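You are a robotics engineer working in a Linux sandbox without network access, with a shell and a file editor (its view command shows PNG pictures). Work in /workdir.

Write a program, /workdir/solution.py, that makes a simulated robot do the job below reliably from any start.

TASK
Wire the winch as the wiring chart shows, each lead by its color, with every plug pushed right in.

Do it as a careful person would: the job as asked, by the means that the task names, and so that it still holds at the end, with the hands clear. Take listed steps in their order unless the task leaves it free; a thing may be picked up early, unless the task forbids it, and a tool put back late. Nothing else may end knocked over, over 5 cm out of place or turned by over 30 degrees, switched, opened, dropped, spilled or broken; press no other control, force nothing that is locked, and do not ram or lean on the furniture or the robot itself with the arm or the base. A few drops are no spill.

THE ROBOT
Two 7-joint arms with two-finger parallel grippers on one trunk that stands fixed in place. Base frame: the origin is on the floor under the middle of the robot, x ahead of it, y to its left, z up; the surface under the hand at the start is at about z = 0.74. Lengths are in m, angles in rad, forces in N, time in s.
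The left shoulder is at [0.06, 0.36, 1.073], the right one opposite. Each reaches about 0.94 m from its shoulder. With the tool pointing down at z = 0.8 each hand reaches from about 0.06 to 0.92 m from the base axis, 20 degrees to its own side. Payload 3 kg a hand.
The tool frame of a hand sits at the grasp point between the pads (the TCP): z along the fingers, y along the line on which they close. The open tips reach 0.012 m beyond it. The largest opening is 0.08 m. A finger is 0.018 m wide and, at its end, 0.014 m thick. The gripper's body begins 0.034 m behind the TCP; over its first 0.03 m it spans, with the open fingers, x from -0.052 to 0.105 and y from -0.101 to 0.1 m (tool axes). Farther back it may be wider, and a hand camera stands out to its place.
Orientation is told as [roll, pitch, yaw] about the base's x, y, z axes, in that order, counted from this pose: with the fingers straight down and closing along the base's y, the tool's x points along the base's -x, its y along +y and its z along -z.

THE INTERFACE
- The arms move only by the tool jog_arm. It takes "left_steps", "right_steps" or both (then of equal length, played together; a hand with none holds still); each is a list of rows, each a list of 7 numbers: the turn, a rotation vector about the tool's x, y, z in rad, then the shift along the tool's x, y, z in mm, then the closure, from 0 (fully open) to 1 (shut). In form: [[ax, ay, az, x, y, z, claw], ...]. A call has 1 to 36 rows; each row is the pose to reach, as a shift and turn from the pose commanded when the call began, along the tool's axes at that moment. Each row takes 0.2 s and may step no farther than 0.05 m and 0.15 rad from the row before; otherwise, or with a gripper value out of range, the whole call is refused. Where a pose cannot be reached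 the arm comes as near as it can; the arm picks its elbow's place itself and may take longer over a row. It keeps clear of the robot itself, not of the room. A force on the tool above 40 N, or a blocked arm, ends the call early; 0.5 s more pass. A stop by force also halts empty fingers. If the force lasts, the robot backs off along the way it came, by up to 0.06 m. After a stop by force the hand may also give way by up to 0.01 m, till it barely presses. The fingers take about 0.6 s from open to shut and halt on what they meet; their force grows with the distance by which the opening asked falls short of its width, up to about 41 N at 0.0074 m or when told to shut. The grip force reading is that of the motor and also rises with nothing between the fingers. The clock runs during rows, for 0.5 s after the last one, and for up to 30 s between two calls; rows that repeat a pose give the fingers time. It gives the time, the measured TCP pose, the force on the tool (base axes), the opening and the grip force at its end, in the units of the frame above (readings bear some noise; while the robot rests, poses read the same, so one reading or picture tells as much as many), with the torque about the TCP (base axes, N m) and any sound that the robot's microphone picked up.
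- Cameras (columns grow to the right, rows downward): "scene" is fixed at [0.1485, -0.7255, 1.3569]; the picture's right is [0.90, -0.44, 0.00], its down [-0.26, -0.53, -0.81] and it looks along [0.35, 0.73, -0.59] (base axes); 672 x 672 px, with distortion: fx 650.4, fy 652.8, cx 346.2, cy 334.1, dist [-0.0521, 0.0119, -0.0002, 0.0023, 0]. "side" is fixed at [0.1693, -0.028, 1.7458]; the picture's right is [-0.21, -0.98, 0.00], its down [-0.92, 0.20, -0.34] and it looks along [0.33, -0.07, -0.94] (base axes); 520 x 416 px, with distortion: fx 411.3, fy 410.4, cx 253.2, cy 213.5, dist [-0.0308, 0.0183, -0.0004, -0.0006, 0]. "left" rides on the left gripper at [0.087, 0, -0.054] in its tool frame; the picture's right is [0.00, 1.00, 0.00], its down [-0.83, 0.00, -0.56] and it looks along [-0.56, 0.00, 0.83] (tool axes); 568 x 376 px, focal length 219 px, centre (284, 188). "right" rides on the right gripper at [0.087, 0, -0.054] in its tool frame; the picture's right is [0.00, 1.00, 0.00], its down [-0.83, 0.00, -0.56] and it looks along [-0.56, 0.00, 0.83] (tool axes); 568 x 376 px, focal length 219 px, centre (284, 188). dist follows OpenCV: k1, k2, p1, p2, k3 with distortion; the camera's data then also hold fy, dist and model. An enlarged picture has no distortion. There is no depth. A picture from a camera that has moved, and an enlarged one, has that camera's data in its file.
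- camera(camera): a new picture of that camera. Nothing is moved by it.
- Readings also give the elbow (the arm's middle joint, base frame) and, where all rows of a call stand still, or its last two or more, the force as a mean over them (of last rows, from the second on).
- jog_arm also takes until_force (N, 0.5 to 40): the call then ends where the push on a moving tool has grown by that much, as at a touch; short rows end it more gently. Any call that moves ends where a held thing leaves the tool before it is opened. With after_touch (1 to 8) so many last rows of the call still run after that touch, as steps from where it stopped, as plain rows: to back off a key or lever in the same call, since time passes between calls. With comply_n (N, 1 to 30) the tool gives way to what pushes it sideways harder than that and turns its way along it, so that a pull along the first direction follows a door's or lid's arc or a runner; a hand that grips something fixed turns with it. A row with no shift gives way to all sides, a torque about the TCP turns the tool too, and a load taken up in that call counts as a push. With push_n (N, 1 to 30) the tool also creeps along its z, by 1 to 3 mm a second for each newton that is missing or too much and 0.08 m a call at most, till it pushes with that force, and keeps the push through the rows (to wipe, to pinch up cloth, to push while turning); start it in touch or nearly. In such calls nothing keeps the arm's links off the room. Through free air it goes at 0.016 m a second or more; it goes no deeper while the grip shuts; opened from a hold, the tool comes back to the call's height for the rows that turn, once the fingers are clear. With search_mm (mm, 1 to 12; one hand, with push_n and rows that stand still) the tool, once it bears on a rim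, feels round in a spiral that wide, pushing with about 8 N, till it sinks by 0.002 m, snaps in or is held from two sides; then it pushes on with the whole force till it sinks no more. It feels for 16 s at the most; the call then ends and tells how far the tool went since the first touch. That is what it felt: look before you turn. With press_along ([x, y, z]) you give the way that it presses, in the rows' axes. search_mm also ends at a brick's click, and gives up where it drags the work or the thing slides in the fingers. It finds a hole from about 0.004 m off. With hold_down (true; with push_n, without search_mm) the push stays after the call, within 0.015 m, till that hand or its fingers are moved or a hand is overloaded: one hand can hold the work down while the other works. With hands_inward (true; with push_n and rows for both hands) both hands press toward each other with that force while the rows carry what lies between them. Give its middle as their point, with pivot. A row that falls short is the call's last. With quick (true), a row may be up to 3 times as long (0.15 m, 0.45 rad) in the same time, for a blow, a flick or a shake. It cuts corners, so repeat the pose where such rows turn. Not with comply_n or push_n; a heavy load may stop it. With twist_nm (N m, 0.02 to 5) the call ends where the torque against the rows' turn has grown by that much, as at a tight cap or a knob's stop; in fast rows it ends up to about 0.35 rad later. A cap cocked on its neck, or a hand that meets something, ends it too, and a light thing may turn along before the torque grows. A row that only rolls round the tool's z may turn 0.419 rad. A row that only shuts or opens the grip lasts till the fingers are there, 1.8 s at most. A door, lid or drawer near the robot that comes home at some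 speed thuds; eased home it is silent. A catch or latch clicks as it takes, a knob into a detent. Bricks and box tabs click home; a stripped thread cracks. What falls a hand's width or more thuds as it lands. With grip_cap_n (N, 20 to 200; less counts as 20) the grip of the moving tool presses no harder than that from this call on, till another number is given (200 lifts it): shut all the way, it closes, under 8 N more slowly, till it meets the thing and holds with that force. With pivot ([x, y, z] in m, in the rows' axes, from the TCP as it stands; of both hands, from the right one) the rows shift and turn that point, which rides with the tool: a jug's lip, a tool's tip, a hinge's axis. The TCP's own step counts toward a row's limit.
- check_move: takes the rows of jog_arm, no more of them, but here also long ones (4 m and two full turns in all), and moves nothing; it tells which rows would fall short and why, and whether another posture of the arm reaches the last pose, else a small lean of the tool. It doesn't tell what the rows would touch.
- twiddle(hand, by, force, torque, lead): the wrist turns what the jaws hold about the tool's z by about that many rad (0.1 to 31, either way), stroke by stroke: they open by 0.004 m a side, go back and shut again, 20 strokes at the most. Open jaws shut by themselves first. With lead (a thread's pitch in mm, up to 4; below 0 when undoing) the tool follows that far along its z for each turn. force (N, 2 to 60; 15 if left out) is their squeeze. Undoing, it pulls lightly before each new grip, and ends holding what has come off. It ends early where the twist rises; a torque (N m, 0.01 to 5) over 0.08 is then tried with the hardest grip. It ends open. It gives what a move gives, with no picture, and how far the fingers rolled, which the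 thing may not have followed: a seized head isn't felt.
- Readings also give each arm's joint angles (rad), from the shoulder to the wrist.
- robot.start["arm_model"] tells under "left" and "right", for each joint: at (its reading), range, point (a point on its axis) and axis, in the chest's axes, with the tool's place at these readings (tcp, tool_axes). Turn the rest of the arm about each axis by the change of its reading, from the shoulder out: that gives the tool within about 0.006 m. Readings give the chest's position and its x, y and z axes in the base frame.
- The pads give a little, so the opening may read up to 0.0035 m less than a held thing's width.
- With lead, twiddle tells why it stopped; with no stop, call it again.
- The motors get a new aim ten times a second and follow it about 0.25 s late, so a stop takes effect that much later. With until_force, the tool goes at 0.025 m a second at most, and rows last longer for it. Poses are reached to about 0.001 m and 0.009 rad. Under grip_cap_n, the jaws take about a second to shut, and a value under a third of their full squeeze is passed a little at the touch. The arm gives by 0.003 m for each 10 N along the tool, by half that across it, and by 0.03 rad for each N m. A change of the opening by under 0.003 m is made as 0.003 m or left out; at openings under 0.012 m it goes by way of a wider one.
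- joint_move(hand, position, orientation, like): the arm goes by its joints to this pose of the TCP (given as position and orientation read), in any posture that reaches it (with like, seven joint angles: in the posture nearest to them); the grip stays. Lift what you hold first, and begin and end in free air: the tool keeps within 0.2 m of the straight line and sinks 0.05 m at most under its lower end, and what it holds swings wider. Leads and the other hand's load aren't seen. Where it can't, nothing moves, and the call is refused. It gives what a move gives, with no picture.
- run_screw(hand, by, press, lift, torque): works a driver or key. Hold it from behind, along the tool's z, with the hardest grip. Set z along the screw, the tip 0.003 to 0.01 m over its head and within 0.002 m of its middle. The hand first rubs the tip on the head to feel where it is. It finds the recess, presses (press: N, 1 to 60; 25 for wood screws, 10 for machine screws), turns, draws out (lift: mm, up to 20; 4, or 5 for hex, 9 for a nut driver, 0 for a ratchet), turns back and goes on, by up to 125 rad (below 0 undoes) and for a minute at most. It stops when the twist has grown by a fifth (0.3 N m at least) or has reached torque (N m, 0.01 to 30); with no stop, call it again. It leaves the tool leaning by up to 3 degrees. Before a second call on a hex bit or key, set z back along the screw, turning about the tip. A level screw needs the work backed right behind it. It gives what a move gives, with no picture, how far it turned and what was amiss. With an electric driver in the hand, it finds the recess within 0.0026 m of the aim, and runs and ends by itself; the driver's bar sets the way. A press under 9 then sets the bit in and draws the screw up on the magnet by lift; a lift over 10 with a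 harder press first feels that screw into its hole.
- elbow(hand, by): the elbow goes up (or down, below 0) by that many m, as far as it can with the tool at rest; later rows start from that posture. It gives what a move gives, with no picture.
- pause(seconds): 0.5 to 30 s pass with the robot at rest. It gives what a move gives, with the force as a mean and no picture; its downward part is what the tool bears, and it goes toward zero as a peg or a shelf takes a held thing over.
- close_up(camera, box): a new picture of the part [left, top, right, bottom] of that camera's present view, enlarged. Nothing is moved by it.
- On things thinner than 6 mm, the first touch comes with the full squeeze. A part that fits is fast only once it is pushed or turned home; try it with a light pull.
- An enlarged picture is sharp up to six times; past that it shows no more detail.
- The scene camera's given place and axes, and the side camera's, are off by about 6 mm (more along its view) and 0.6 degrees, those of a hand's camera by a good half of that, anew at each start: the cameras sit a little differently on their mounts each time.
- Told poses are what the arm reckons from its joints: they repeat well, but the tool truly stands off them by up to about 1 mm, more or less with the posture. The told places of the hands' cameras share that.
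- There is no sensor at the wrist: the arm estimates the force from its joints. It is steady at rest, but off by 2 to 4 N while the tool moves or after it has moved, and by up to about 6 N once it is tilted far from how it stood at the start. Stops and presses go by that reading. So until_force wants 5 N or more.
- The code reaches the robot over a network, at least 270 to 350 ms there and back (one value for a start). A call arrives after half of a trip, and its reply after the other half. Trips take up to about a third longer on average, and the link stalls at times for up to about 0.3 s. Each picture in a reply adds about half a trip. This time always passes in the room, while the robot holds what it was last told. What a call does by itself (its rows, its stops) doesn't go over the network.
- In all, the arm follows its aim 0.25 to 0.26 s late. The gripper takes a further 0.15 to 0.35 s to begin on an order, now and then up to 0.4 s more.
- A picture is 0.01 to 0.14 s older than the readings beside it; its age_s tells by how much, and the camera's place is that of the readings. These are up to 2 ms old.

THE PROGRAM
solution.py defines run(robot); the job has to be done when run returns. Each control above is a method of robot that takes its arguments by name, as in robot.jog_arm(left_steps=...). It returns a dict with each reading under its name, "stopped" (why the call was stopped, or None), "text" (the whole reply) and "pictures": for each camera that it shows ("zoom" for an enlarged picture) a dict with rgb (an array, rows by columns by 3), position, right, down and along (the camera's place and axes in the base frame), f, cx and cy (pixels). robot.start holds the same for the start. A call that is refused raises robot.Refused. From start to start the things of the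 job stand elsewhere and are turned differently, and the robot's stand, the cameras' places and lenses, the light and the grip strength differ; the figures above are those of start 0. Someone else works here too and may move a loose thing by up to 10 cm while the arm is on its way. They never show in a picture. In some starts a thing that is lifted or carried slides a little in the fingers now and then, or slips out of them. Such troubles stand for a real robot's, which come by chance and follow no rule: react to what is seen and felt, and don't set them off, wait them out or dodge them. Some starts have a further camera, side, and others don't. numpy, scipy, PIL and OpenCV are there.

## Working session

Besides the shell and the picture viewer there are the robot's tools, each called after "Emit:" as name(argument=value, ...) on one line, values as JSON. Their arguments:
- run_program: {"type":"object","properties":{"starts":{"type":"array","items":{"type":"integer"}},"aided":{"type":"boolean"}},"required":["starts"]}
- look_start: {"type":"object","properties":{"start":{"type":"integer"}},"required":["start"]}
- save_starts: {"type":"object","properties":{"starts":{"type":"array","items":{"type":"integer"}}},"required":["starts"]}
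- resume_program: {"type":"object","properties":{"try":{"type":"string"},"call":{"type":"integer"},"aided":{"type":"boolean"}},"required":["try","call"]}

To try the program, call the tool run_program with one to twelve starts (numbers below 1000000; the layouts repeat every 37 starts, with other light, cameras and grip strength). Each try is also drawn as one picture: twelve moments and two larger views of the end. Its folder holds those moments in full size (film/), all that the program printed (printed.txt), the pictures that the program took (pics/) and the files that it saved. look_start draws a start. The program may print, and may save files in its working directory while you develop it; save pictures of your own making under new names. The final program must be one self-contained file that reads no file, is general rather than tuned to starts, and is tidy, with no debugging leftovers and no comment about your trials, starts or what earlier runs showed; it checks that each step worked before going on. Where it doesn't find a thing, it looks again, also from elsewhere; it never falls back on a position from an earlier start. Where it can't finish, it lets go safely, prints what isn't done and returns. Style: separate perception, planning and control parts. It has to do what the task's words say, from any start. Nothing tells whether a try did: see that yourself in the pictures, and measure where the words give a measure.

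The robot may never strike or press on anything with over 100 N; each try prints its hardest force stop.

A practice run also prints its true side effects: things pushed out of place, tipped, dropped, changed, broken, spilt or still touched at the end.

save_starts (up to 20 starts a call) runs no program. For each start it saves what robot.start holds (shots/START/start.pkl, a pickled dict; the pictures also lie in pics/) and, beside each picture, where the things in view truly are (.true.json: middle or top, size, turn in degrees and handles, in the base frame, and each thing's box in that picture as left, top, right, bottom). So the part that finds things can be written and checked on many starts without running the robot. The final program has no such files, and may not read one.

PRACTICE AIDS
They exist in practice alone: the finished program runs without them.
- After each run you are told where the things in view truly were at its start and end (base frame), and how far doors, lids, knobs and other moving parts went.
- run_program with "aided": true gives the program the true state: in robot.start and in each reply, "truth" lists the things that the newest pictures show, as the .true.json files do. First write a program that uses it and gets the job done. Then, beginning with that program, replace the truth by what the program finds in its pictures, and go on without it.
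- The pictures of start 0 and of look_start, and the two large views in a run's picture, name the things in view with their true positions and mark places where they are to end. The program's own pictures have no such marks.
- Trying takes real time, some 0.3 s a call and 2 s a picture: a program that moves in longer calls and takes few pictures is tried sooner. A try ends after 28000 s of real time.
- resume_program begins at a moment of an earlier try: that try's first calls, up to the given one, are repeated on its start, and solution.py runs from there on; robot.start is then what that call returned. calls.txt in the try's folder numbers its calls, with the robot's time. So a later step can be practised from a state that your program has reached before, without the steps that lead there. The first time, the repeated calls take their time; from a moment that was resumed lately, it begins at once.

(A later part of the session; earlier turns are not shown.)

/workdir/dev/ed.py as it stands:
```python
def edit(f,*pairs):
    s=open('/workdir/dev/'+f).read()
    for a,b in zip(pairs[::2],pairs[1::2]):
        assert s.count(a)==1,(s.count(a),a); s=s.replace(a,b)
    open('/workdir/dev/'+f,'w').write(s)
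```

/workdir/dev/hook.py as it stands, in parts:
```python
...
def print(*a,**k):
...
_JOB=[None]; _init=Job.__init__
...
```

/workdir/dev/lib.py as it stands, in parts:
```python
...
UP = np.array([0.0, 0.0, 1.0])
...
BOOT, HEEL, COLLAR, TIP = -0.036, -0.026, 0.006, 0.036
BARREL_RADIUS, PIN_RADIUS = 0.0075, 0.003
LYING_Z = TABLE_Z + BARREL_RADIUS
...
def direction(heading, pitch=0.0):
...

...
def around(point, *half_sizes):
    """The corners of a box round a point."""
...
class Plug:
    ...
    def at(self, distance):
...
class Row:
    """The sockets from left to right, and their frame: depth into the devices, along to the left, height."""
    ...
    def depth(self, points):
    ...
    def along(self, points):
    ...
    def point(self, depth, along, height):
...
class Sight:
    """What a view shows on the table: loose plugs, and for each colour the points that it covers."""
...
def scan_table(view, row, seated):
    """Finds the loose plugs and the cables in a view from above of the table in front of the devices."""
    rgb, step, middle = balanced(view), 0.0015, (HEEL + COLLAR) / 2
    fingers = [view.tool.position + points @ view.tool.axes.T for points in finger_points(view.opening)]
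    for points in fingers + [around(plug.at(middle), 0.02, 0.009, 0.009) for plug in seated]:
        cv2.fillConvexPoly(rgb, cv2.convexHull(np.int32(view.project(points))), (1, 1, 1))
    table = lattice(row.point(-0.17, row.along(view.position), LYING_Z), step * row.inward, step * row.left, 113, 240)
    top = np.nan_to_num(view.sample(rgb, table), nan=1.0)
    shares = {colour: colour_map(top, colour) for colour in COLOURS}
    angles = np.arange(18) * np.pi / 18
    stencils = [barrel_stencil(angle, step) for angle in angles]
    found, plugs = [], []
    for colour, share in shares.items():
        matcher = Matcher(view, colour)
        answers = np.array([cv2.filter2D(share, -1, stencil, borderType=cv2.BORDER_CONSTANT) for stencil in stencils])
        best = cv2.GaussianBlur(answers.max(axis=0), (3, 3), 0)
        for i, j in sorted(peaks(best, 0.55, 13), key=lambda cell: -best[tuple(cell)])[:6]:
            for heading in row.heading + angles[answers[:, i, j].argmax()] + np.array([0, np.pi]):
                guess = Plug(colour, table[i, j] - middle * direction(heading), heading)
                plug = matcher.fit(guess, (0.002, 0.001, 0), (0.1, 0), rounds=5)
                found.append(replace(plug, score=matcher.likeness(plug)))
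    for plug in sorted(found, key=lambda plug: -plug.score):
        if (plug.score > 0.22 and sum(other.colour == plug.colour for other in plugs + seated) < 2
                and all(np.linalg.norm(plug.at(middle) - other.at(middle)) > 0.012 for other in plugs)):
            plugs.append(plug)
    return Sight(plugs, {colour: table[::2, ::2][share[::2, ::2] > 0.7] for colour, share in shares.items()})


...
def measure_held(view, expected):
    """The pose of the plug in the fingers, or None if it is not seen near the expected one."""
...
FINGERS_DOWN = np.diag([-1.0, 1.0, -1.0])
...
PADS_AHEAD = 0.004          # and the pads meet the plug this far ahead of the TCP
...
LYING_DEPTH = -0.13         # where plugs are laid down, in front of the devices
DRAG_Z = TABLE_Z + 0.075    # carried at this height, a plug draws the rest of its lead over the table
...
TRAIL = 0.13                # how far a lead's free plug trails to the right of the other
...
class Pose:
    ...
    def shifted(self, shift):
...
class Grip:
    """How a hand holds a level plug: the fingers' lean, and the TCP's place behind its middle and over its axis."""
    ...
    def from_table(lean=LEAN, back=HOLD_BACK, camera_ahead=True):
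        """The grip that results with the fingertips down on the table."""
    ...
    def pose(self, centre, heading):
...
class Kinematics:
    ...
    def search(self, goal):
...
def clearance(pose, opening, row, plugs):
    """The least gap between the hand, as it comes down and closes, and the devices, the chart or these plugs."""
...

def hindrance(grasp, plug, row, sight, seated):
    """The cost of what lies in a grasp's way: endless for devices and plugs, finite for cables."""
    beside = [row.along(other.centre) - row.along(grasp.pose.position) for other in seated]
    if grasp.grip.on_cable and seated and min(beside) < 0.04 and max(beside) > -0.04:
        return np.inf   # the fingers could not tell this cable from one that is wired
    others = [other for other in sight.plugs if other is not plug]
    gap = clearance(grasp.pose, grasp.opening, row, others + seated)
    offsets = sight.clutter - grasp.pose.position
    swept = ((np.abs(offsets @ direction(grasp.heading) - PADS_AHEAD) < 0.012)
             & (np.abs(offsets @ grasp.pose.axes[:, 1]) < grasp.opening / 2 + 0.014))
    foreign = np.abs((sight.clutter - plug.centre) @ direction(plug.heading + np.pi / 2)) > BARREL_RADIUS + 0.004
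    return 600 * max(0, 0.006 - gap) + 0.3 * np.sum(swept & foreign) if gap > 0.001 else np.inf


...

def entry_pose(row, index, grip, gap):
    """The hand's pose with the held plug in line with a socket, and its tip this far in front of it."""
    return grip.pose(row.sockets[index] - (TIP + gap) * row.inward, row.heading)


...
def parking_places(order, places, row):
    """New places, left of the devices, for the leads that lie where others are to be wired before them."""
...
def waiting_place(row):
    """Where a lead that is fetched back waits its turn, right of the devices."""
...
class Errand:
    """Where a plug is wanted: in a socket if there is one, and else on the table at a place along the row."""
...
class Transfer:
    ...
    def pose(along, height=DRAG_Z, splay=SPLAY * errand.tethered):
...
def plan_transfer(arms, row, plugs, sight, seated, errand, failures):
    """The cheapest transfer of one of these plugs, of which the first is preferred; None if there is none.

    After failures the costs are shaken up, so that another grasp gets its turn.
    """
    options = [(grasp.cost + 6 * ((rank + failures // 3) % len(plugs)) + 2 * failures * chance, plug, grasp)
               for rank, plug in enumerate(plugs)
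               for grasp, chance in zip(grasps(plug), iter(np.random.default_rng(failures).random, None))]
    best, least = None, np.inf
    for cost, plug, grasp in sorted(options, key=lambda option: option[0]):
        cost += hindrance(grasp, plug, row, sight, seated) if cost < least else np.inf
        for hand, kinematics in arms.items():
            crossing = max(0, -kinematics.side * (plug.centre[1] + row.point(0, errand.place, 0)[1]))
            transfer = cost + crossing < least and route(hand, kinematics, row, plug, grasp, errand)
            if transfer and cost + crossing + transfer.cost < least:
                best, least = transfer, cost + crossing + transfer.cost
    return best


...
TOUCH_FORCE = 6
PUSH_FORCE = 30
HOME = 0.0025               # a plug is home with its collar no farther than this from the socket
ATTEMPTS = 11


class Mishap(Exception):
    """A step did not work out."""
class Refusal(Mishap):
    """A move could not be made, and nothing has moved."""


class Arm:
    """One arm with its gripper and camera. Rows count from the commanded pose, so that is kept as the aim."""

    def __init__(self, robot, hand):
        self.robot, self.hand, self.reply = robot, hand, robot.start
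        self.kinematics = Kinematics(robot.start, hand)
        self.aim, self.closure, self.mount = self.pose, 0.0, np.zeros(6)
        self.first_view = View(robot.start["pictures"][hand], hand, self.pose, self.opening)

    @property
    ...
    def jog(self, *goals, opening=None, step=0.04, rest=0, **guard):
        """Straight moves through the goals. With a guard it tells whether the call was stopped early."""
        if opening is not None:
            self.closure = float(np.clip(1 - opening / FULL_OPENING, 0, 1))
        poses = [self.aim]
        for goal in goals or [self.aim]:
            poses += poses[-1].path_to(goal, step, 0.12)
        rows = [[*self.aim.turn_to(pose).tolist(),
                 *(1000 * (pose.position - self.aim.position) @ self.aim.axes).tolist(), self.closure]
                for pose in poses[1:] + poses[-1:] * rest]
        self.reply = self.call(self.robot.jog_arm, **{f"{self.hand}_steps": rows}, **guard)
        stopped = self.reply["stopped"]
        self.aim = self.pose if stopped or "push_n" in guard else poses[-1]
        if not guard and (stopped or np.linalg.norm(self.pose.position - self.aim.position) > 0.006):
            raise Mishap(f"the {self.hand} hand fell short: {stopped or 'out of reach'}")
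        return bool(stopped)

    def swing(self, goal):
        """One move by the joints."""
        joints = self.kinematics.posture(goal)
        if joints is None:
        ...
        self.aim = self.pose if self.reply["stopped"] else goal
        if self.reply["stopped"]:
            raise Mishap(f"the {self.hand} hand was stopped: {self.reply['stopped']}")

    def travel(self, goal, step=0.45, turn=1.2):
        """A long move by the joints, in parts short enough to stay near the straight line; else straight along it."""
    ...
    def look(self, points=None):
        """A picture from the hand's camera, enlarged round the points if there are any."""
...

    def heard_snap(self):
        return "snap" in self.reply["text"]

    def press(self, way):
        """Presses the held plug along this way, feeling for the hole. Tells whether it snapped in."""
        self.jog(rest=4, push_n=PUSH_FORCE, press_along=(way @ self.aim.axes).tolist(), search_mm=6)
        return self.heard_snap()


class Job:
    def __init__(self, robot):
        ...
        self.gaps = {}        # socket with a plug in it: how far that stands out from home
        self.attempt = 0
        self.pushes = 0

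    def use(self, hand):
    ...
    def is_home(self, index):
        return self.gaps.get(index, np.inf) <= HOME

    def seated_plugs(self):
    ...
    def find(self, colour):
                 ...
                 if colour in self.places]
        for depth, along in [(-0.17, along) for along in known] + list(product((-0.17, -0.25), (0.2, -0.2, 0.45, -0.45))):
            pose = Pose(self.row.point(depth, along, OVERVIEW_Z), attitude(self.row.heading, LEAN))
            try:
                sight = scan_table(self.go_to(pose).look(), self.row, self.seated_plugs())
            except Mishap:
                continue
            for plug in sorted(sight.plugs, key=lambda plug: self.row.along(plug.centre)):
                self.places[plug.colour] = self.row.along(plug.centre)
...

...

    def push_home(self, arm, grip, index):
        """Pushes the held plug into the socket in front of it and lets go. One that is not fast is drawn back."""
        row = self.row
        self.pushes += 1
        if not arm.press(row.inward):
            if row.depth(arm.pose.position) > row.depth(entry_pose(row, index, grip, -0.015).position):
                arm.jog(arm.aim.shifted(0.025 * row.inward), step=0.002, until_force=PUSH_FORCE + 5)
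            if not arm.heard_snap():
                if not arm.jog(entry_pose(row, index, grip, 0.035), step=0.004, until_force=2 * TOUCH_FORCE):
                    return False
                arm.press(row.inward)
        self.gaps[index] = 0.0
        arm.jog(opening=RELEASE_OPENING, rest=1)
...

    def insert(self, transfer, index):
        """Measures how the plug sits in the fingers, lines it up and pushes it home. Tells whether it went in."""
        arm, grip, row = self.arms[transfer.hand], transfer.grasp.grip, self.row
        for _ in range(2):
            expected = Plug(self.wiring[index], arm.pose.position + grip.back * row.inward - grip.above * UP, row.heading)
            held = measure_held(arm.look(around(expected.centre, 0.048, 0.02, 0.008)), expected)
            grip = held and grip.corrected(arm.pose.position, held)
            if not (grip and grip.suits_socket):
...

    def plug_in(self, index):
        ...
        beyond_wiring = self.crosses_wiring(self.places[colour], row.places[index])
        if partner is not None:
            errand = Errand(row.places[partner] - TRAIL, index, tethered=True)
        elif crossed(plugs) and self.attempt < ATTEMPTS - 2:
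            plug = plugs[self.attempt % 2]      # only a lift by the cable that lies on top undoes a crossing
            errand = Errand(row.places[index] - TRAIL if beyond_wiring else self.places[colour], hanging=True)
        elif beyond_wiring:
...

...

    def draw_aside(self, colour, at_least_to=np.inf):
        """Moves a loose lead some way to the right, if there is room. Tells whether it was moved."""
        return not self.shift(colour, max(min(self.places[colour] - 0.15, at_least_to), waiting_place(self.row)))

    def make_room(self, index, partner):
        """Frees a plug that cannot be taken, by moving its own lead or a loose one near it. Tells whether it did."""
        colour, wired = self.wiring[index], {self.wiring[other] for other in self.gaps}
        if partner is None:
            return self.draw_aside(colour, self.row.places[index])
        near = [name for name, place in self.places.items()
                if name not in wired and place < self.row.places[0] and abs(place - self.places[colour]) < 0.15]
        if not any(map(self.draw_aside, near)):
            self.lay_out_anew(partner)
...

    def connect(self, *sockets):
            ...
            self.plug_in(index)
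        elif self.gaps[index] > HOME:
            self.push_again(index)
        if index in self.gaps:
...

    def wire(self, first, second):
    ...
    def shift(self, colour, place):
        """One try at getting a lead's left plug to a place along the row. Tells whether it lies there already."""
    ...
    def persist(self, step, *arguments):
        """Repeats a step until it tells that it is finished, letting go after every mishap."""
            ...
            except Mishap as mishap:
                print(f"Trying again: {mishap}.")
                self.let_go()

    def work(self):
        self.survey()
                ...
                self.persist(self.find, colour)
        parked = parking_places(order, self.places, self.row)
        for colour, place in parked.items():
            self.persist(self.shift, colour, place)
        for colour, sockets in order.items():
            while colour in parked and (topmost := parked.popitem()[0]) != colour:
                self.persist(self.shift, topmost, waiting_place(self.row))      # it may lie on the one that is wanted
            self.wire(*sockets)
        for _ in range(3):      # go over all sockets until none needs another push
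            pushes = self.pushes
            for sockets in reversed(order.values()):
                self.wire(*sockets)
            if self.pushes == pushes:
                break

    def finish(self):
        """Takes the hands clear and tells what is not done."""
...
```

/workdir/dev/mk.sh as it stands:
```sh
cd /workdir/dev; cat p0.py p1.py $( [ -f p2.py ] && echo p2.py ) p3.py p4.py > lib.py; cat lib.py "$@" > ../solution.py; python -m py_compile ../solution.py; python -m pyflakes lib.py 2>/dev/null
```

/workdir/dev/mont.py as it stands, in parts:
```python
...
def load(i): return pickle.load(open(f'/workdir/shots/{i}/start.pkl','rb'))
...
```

```bash
cd /workdir/dev; python - <<'E'
from ed import edit
edit('p2.py', '''    return Sight(plugs, {colour: table[::2, ::2][share[::2, ::2] > 0.7] for colour, share in shares.items()})
''', '''    for plug in plugs:      # every boot is black, whatever the lead's colour
        shares["black"][np.linalg.norm(table - plug.at((BOOT + HEEL) / 2), axis=2) < 0.009] = 0
    return Sight(plugs, {colour: table[::2, ::2][share[::2, ::2] > 0.7] for colour, share in shares.items()})
''')
edit('p3.py', '''def hindrance(grasp, plug, row, sight, seated):
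    """The cost of what lies in a grasp's way: endless for devices and plugs, finite for cables."""
    beside = [row.along(other.centre) - row.along(grasp.pose.position) for other in seated]
    if grasp.grip.on_cable and seated and min(beside) < 0.04 and max(beside) > -0.04:
        return np.inf   # the fingers could not tell this cable from one that is wired
    others = [other for other in sight.plugs if other is not plug]
    gap = clearance(grasp.pose, grasp.opening, row, others + seated)
    offsets = sight.clutter - grasp.pose.position
    swept = ((np.abs(offsets @ direction(grasp.heading) - PADS_AHEAD) < 0.012)
             & (np.abs(offsets @ grasp.pose.axes[:, 1]) < grasp.opening / 2 + 0.014))
    foreign = np.abs((sight.clutter - plug.centre) @ direction(plug.heading + np.pi / 2)) > BARREL_RADIUS + 0.004
    return 600 * max(0, 0.006 - gap) + 0.3 * np.sum(swept & foreign) if gap > 0.001 else np.inf
''', '''def caught(points, grasp, plug, reach):
    """How many of these points beside a plug the fingers close on, within reach ahead of and behind the pads."""
    offsets = points - grasp.pose.position
    return np.sum((np.abs(offsets @ direction(grasp.heading) - PADS_AHEAD) < reach)
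                  & (np.abs(offsets @ grasp.pose.axes[:, 1]) < grasp.opening / 2 + 0.014)
                  & (np.abs((points - plug.centre) @ direction(plug.heading + np.pi / 2)) > BARREL_RADIUS + 0.004))


def hindrance(grasp, plug, row, sight, seated, wary):
    """The cost of what lies in a grasp's way: endless for devices, plugs and, if wary, cables that are wired."""
    beside = [row.along(other.centre) - row.along(grasp.pose.position) for other in seated]
    if grasp.grip.on_cable and seated and min(beside) < 0.04 and max(beside) > -0.04:
        return np.inf   # the fingers could not tell this cable from one that is wired
    wired = {other.colour for other in seated} - {plug.colour}
    if wary and any(caught(sight.cover[colour], grasp, plug, 0.018) > 2 for colour in wired):
        return np.inf   # a finger would hook into its loop
    gap = clearance(grasp.pose, grasp.opening, row, [other for other in sight.plugs if other is not plug] + seated)
    cables = sum(caught(points, grasp, plug, 0.012) for points in sight.cover.values())
    return 600 * max(0, 0.006 - gap) + 0.3 * cables if gap > 0.001 else np.inf
''', '''    After failures the costs are shaken up, so that another grasp gets its turn.
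''', '''    After failures the costs are shaken up, so that another grasp gets its turn; after many, it is less wary.
''', '''        cost += hindrance(grasp, plug, row, sight, seated) if cost < least else np.inf
''', '''        cost += hindrance(grasp, plug, row, sight, seated, failures < 7) if cost < least else np.inf
''', '''def entry_pose(row, index, grip, gap):
''', '''def strays(plugs, row, edge):
    """The colours of those plugs that, or whose cables, lie left of this place along the row."""
    return [plug.colour for plug in plugs if row.along(plug.at(np.array([0, -0.12]))).max() > edge]


def entry_pose(row, index, grip, gap):
''')
edit('p4.py', '''ATTEMPTS = 11
''', '''ATTEMPTS = 11
MOST_SNAGS = 5
''', '''    """A move could not be made, and nothing has moved."""
''', '''    """A move could not be made, and nothing has moved."""


class Snag(Mishap):
    """A move through free air was stopped by a force."""
''', '''        self.aim, self.closure, self.mount = self.pose, 0.0, np.zeros(6)
''', '''        self.aim, self.closure, self.mount = self.pose, 0.0, np.zeros(6)
        self.touchdown = None     # the hand's last pose down on the table
''', '''        if not guard and (stopped or np.linalg.norm(self.pose.position - self.aim.position) > 0.006):
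            raise Mishap(f"the {self.hand} hand fell short: {stopped or 'out of reach'}")
        return bool(stopped)
''', '''        if self.pose.position[2] < LYING_Z + 0.025:
            self.touchdown = self.pose
        if not guard:
            self.check_arrival()
        return bool(stopped)

    def check_arrival(self):
        stopped = self.reply["stopped"]
        if stopped:
            raise (Snag if "force" in stopped else Mishap)(stopped.split(";")[0])
        if np.linalg.norm(self.pose.position - self.aim.position) > 0.006:
            raise Mishap(f"the {self.hand} hand fell short")
''', '''        if self.reply["stopped"]:
            raise Mishap(f"the {self.hand} hand was stopped: {self.reply['stopped']}")
''', '''        self.check_arrival()
''', '''        self.attempt = 0
        self.pushes = 0
''', '''        self.parked = {}      # colour: the place, left of the devices, where it waits
        self.pushes = []      # the socket of every push so far
        self.attempt = self.snags = 0
''', '''        return self.gaps.get(index, np.inf) <= HOME
''', '''        """Whether a plug is seen to be home. Once it has had a second firm push, more is put down to the camera."""
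        return self.gaps.get(index, np.inf) <= (HOME if self.pushes.count(index) < 2 else 2 * HOME)
''', '''        for depth, along in [(-0.17, along) for along in known] + list(product((-0.17, -0.25), (0.2, -0.2, 0.45, -0.45))):
''', '''        for depth, along in [*product([-0.17], known), *product((-0.17, -0.25), (0.2, -0.2, 0.45, -0.45))]:
''', '''            except Mishap:
                continue
''', '''            except Snag:
                raise
            except Mishap:
                continue
''', '''    def push_home(self, arm, grip, index):
        """Pushes the held plug into the socket in front of it and lets go. One that is not fast is drawn back."""
        row = self.row
        self.pushes += 1
        if not arm.press(row.inward):
            if row.depth(arm.pose.position) > row.depth(entry_pose(row, index, grip, -0.015).position):
                arm.jog(arm.aim.shifted(0.025 * row.inward), step=0.002, until_force=PUSH_FORCE + 5)
            if not arm.heard_snap():
                if not arm.jog(entry_pose(row, index, grip, 0.035), step=0.004, until_force=2 * TOUCH_FORCE):
                    return False
                arm.press(row.inward)
''', '''    def unhook(self):
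        """Frees a hand that a cable holds back: it opens wide where it last touched down, as the cable is slack there."""
        arm = self.arms[self.active]
        self.snags += 1
        if self.snags > MOST_SNAGS:
            raise Mishap("a hand keeps getting caught")
        if arm.touchdown and np.linalg.norm(arm.touchdown.position - arm.pose.position) < 0.25:
            with suppress(Mishap):
                arm.jog(arm.touchdown.shifted(0.04 * UP), step=0.02)
                arm.jog(arm.touchdown, step=0.004, until_force=TOUCH_FORCE)
                arm.jog(opening=0.04 + 0.015 * self.snags, rest=2)

    def push_home(self, arm, grip, index):
        """Pushes the held plug into the socket in front of it and lets go. One that has not gone in is drawn back."""
        row = self.row
        self.pushes.append(index)
        if not arm.press(row.inward):
            if row.depth(arm.pose.position) < row.depth(entry_pose(row, index, grip, -0.015).position):
                arm.jog(entry_pose(row, index, grip, 0.035), step=0.004)
                return False
            arm.jog(arm.aim.shifted(0.015 * row.inward), step=0.002, until_force=PUSH_FORCE + 3)
''', '''    def heard_snap(self):
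        return "snap" in self.reply["text"]

''', '', '''        return self.heard_snap()
''', '''        return "snap" in self.reply["text"]
''', '''            expected = Plug(self.wiring[index], arm.pose.position + grip.back * row.inward - grip.above * UP, row.heading)
            held = measure_held(arm.look(around(expected.centre, 0.048, 0.02, 0.008)), expected)
''', '''            centre = arm.pose.position + grip.back * row.inward - grip.above * UP
            held = measure_held(arm.look(around(centre, 0.048, 0.02, 0.008)), Plug(colour, centre, row.heading))
''', '''        arm, grip, row = self.arms[transfer.hand], transfer.grasp.grip, self.row
''', '''        arm, grip, row, colour = self.arms[transfer.hand], transfer.grasp.grip, self.row, self.wiring[index]
''', '''        if partner is not None:
            errand = Errand(row.places[partner] - TRAIL, index, tethered=True)
''', '''        if partner is not None:
            if self.attempt < 2 and self.clear_strays(sight, row.places[max(index, partner)]):
                return
            errand = Errand(row.places[partner] - TRAIL, index, tethered=True)
''', '''    def draw_aside(self, colour, at_least_to=np.inf):
        """Moves a loose lead some way to the right, if there is room. Tells whether it was moved."""
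        return not self.shift(colour, max(min(self.places[colour] - 0.15, at_least_to), waiting_place(self.row)))

''', '''    def lies_loose(self, colour):
        return colour not in self.parked and all(self.wiring[index] != colour for index in self.gaps)

    def draw_aside(self, colour, at_least_to=np.inf):
        """Moves a loose lead some way to the right, if there is room. Tells whether it was moved."""
        return not self.shift(colour, max(min(self.places[colour] - 0.12, at_least_to), waiting_place(self.row)))

    def clear_strays(self, sight, edge):
        """Draws aside a loose lead that would be wired over, left of this edge. Tells whether it did."""
        return any(self.lies_loose(colour) and self.draw_aside(colour, edge - 0.1)
                   for colour in strays(sight.plugs, self.row, edge))

''', '''        colour, wired = self.wiring[index], {self.wiring[other] for other in self.gaps}
''', '''        colour = self.wiring[index]
''', '''        near = [name for name, place in self.places.items()
                if name not in wired and place < self.row.places[0] and abs(place - self.places[colour]) < 0.15]
''', '''        near = [name for name in self.places
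                if self.lies_loose(name) and abs(self.places[name] - self.places[colour]) < 0.15]
''', '''        elif self.gaps[index] > HOME:
''', '''        elif not self.is_home(index):
''', '''                print(f"Trying again: {mishap}.")
''', '''                print(f"Trying again: {mishap}.")
                if isinstance(mishap, Snag):
                    self.unhook()
''', '''        parked = parking_places(order, self.places, self.row)
        for colour, place in parked.items():
''', '''        self.parked = parking_places(order, self.places, self.row)
        for colour, place in self.parked.items():
''', '''            while colour in parked and (topmost := parked.popitem()[0]) != colour:
''', '''            while colour in self.parked and (topmost := self.parked.popitem()[0]) != colour:
''', '''            pushes = self.pushes
''', '''            pushes = len(self.pushes)
''', '''            if self.pushes == pushes:
''', '''            if len(self.pushes) == pushes:
''')
E
sh mk.sh hook.py; awk 'length>120' lib.py; cd ../runs; python - <<'E'
import glob,re,numpy as np
# how far joint moves end from ... (stop texts)
import collections
c=collections.Counter()
for f in glob.glob('01[2-8]_*/log.txt'):
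    for l in open(f):
        m=re.search(r"'(stopped[^']*)'",l)
        if m: c[re.sub(r'\d+','N',m.group(1))[:90]]+=1
for k,v in c.most_common(): print(v,k)
E
```

```text
        """Frees a hand that a cable holds back: it opens wide where it last touched down, as the cable is slack there."""
307 stopped in row N (left hand): the force on the tool changed by as much as was asked; the 
301 stopped in row N (right hand): it sank and bears again, or is held from two sides; the com
294 stopped in row N (left hand): it sank and bears again, or is held from two sides; the comm
280 stopped in row N (right hand): the force on the tool changed by as much as was asked; the
101 stopped (left hand): the force on the tool passed its limit at N N (the readings are from
52 stopped in row N (left hand): the force on the tool changed by as much as was asked; the c
39 stopped in row N (right hand): the force on the tool changed by as much as was asked; the 
9 stopped in row N (right hand): the held thing left the tool; the commanded pose is now the
8 stopped in row N (left hand): the force on the tool passed its limit at N N (the reading
6 stopped (left hand): the held thing left the tool; the commanded pose is now the measured 
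4 stopped in row N (right hand): the force on the tool passed its limit at N N (the readin
4 stopped in row N (left hand): the held thing left the tool; the commanded pose is now the 
4 stopped in row N (right hand): the force on the tool passed its limit at N N (the reading
4 stopped in row N (left hand): the force on the tool passed its limit at N N (the readings
1 stopped (right hand): the held thing left the tool; the commanded pose is now the measured
```

```bash
cd /workdir/dev; python - <<'E'
from ed import edit
edit('p4.py', '''        """Frees a hand that a cable holds back: it opens wide where it last touched down, as the cable is slack there."""
''', '''        """Frees a hand that a cable holds back, by opening it wide where it last touched down and that is slack."""
''')
E
cat > nowary.py <<'E'


_strays=strays; _hindrance=hindrance
def strays(*a): return _strays(*a) if _JOB[0].snags else []
def hindrance(*a): return _hindrance(*a) if _JOB[0].snags else _hindrance(*a[:-1],False)
E
sh mk.sh hook.py nowary.py
```

```text
(no output)
```

Emit:
run_program(starts=[181])

```text
start 181: the program ran to its end; ended at 739 s after 337 calls; force stops 0; side effects: none; picture: runs/019_start181/film.png
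truly, at the start (base frame, m): green winch lead middle [0.533, -0.028, 0.744]; green bullet plug middle [0.63, 0.044, 0.747], turned -69.0 degrees; green bullet plug middle [0.651, -0.016, 0.748], turned -69.0 degrees; red winch lead middle [0.536, -0.194, 0.744]; red bullet plug middle [0.655, -0.188, 0.747], turned -102.0 degrees; red bullet plug middle [0.642, -0.25, 0.747], turned -102.0 degrees; black winch lead middle [0.579, -0.082, 0.745]; black bullet plug middle [0.698, -0.077, 0.747], turned -103.0 degrees; black bullet plug middle [0.684, -0.139, 0.747], turned -104.0 degrees; yellow winch lead middle [0.539, 0.346, 0.746]; yellow bullet plug middle [0.635, 0.4, 0.75], turned 128.0 degrees; yellow bullet plug middle [0.65, 0.344, 0.747], turned 81.0 degrees; blue winch lead middle [0.565, 0.248, 0.744]; blue bullet plug middle [0.681, 0.221, 0.747], turned -118.0 degrees; blue bullet plug middle [0.651, 0.165, 0.747], turned -119.0 degrees
truly, at the end (base frame, m): green winch lead middle [0.645, 0.27, 0.764]; green bullet plug middle [0.734, 0.395, 0.782], turned -90.0 degrees; green bullet plug middle [0.734, 0.14, 0.782], turned -90.0 degrees; red winch lead middle [0.645, 0.174, 0.768]; red bullet plug middle [0.734, 0.05, 0.782], turned -91.0 degrees; red bullet plug middle [0.734, 0.293, 0.782], turned -89.0 degrees; black winch lead middle [0.625, 0.164, 0.761]; black bullet plug middle [0.734, 0.237, 0.782], turned -90.0 degrees; black bullet plug middle [0.734, 0.095, 0.782], turned -90.0 degrees; yellow winch lead middle [0.62, -0.089, 0.772]; yellow bullet plug middle [0.734, -0.139, 0.782], turned 90.0 degrees; yellow bullet plug middle [0.734, -0.04, 0.782], turned 90.0 degrees; blue winch lead middle [0.644, -0.074, 0.769]; blue bullet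 plug middle [0.734, -0.191, 0.782], turned -90.0 degrees; blue bullet plug middle [0.734, 0.005, 0.782], turned -90.0 degrees
The green plug sits badly in the fingers or did not go in; taking it anew.
Trying again: the fingers missed the black plug.
Trying again: stopped in row 4 (right hand): the held thing left the tool.
All plugs are home.
```

```bash
cd /workdir/dev; sed -n 110,120p ../runs/018_start181/calls.txt | cut -c1-150; cat > resume181.py <<'E'


def _go(robot):
    d=_pk.load(open('/workdir/runs/018_start181/v109_find.pkl','rb')) if False else None
    import ast
    robot.start.setdefault('arm_model',_MODEL)
    for h in ('left','right'):
        if h not in robot.start.get('pictures',{}):
            robot.start.setdefault('pictures',{})[h]=robot.camera(camera=h)['pictures'][h]
    job=Job(robot); job.row=Row(np.array(_SOCK),_HEAD); job.wiring=['green','red','black','green','black','red','blue','yellow','yellow','blue']
    for h in job.arms: job.arms[h].mount=np.array(_MOUNT[h])
    job.active='left'; arm=job.arms['left']; arm.closure=1.0
    arm.touchdown=Pose(np.array([0.641,0.1785,0.7561]),Rotation.from_euler('xyz',[0,0.499,2.148]).as_matrix()@FINGERS_DOWN)
    job.gaps={0:0,3:0}; job.places={'black':0.06,'red':-0.29,'yellow':0.53,'blue':0.42}; job.parked={'yellow':0.53,'blue':0.42}
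    done=[]
    def step():
        if not done:
            done.append(1); arm.travel(Grip.from_table().pose(job.row.point(LYING_DEPTH,job.row.places[4],DRAG_Z),job.row.heading),step=0.25)
        return True
    job.persist(step); job.wire(4,2); job.wire(0,3); job.finish()
_run=_go
E
python - <<'E'
import pickle,numpy as np,glob
d=pickle.load(open('/workdir/runs/018_start181/v109_find.pkl','rb'))
r=[pickle.load(open(f,'rb')) for f in sorted(glob.glob('/workdir/runs/018_start181/v24*_take.pkl'))][0]
print(r['hand'])
open('/workdir/dev/resume181.py','a').write(f"_SOCK={d['row'][0].tolist()}\n_HEAD={float(d['row'][1])}\n_MOUNT={{'left':{d['mount'].tolist()},'right':{r['mount'].tolist()}}}\n")
E
ls /workdir/shots | tr '\n' ' '
```

```text
110 233.6 s close_up
111 237.5 s jog_arm
112 241.5 s jog_arm
113 243.2 s jog_arm
114 244.9 s jog_arm
115 247.6 s joint_move
116 250.3 s jog_arm
117 253.3 s jog_arm
118 256.0 s jog_arm
119 257.4 s joint_move
120 258.8 s joint_move
right
0 1 10 11 12 13 14 15 16 17 18 19 2 20 21 22 23 24 25 26 27 28 29 3 30 31 32 33 34 35 36 4 5 6 7 8 9 
```

Emit:
save_starts(starts=[181])

```text
shots/181: start.pkl, pics/000_scene.true.json, pics/000_right.true.json, pics/000_left.true.json, pics/000_side.true.json
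```

```bash
cd /workdir/dev && ls && wc -l p0.py p1.py p2.py p3.py p4.py && cat mk.sh hook.py nowary.py resume181.py | cut -c1-200
```

```text
G.pkl
a_.py
base.py
cut.sh
dv.py
e1.py
e10.py
e11.py
e12.py
e2.py
e3.py
e4.py
e5.py
e6.py
e7.py
e8.py
e9.py
ed.py
force.py
geo.py
hd.py
hook.py
kin.py
lay.json
lg.py
lib.py
m1.py
mk.sh
mont.py
nowary.py
o1.txt
o2.txt
p0.py
p1.py
p2.py
p2_old.py
p2_old.txt
p2_v18.txt
p3.py
p3_old.txt
p3_v18.txt
p4.py
p4_old.txt
p4_v18.txt
resume181.py
s1.py
s2.py
s3.py
s4.py
s5.py
stub.py
sv.py
t1.py
t2.py
t3.py
  102 p0.py
  165 p1.py
  216 p2.py
  334 p3.py
  519 p4.py
 1336 total
cd /workdir/dev; cat p0.py p1.py $( [ -f p2.py ] && echo p2.py ) p3.py p4.py > lib.py; cat lib.py "$@" > ../solution.py; python -m py_compile ../solution.py; python -m pyflakes lib.py 2>/dev/null


# ===== development hook: logs calls, keeps pictures =====
import pickle as _pk, time as _tm, traceback as _tb
_LOG=open('log.txt','w'); _N=[0]; _TRUTH=[None]; _T0=_tm.time()
np.set_printoptions(precision=4,suppress=True,linewidth=220)
def _log(*a):
    print(*a,file=_LOG); _LOG.flush()
_print=print
def print(*a,**k):
    if 'file' not in k: _log('PRINT',*a)
    _print(*a,**k)
_call=Arm.call
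def _logged(self,control,**kw):
    _N[0]+=1; t=_tm.time()
    if _N[0]>900: raise SystemError('development limit of calls')
    try: L=_call(self,control,**kw)
    except Mishap as m:
        _log(_N[0],'REFUSED',m); raise
    _TRUTH[0]=L.get('truth'); h=self.hand
    if 'camera' not in kw:
        ex=[l for l in L['text'].split('\n') if not l.startswith(('left_','right_','chest','t:','left joints','right joints'))]
        kind='jm' if 'like' in kw else 'jog%d'%len(kw[h+'_steps'])
        _log(_N[0],kind,h[0],'t',L['t'],L[h+'_position'],L[h+'_orientation'],'w',L[h+'_width'],'F',L[h+'_wrist_force'],'q',np.round(L[h+'_joint angles'],2).tolist(),'real %.0f'%(_tm.time()-t),[e[:90] 
    return L
Arm.call=_logged
_look=Arm.look
def _kept(self,points=None):
    import sys
    v=_look(self,points); v.truth=_TRUTH[0]; who=sys._getframe(1).f_code.co_name
    name=f'v{_N[0]:03d}_{who}'
    _pk.dump(dict(rgb=v.rgb.astype(np.uint8),position=v.told_position,right=v.told_axes[:,0],down=v.told_axes[:,1],along=v.told_axes[:,2],f=v.focal,cx=v.middle[0],cy=v.middle[1],hand=v.hand,tool=(v.to
    _log(_N[0],'look',name,'f=%.0f'%v.focal); return v
Arm.look=_kept
def _short(x):
    if isinstance(x,Plug): return f'<{x.colour} {np.round(x.centre,4).tolist()} h={np.degrees(x.heading):.1f} p={np.degrees(x.pitch):.1f} s={x.score:.2f}>'
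    if isinstance(x,Transfer): return f'<T {x.hand} sock={x.to_socket} open={x.grasp.opening:.3f} lean={x.grasp.grip.lean} back={x.grasp.grip.back} ahead={x.grasp.grip.camera_ahead} {x.plug.colour} h=
    if isinstance(x,Sight): return _short(x.plugs)
    if isinstance(x,Row): return f'<Row {x.heading:.4f} {x.sockets.mean(0)} {np.round(x.sockets[:,1],4).tolist()}>'
    if isinstance(x,(list,tuple)): return '['+', '.join(_short(a) for a in x)+']'
    return str(x)
def _trace(name):
    f=globals()[name]
    def g(*a,**k):
        t=_tm.time(); r=f(*a,**k)
        tr=''
        if name in('measure_plug','measure_held','seating_gap') and getattr(a[0],'truth',None):
            col=[x for x in a if isinstance(x,Plug)][0].colour
            tr=' TRUE '+str([(q['centre'],q['yaw']+90,q['tilt']) for q in a[0].truth if q['name']==col+' bullet plug'])
        _log('   ',name,'%.1fs'%(_tm.time()-t),_short(r),tr); return r
    globals()[name]=g
for _n in('find_row','adjust_row','read_chart','scan_table','measure_plug','measure_held','seating_gap','plan_transfer','parking_places'):
    if _n in globals(): _trace(_n)
_JOB=[None]; _init=Job.__init__
def _init2(self,robot):
    _JOB[0]=self; _init(self,robot)
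Job.__init__=_init2
_run=run
def run(robot):
    try: _run(robot)
    except Exception:
        _log(_tb.format_exc()); raise
    _log('real total %.0f'%(_tm.time()-_T0))


_strays=strays; _hindrance=hindrance
def strays(*a): return _strays(*a) if _JOB[0].snags else []
def hindrance(*a): return _hindrance(*a) if _JOB[0].snags else _hindrance(*a[:-1],False)


def _go(robot):
    d=_pk.load(open('/workdir/runs/018_start181/v109_find.pkl','rb')) if False else None
    import ast
    robot.start.setdefault('arm_model',_MODEL)
    for h in ('left','right'):
        if h not in robot.start.get('pictures',{}):
            robot.start.setdefault('pictures',{})[h]=robot.camera(camera=h)['pictures'][h]
    job=Job(robot); job.row=Row(np.array(_SOCK),_HEAD); job.wiring=['green','red','black','green','black','red','blue','yellow','yellow','blue']
    for h in job.arms: job.arms[h].mount=np.array(_MOUNT[h])
    job.active='left'; arm=job.arms['left']; arm.closure=1.0
    arm.touchdown=Pose(np.array([0.641,0.1785,0.7561]),Rotation.from_euler('xyz',[0,0.499,2.148]).as_matrix()@FINGERS_DOWN)
    job.gaps={0:0,3:0}; job.places={'black':0.06,'red':-0.29,'yellow':0.53,'blue':0.42}; job.parked={'yellow':0.53,'blue':0.42}
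    done=[]
    def step():
        if not done:
            done.append(1); arm.travel(Grip.from_table().pose(job.row.point(LYING_DEPTH,job.row.places[4],DRAG_Z),job.row.heading),step=0.25)
        return True
    job.persist(step); job.wire(4,2); job.wire(0,3); job.finish()
_run=_go
_SOCK=[[0.7403960773389788, 0.3969516589986771, 0.7810364180903628], [0.7405448780736807, 0.29449499463341905, 0.7811005580913938], [0.7406389427575223, 0.23821868729022477, 0.7811088941358219], [0.74
_HEAD=0.0016396145547842025
_MOUNT={'left':[0.00011055602427817031, -0.0024383566661945475, 0.004989864941849097, 0.004650164228209032, -0.0013466664705912262, 0.00545010064533706],'right':[-0.0006854694796585983, -0.00152194934
```

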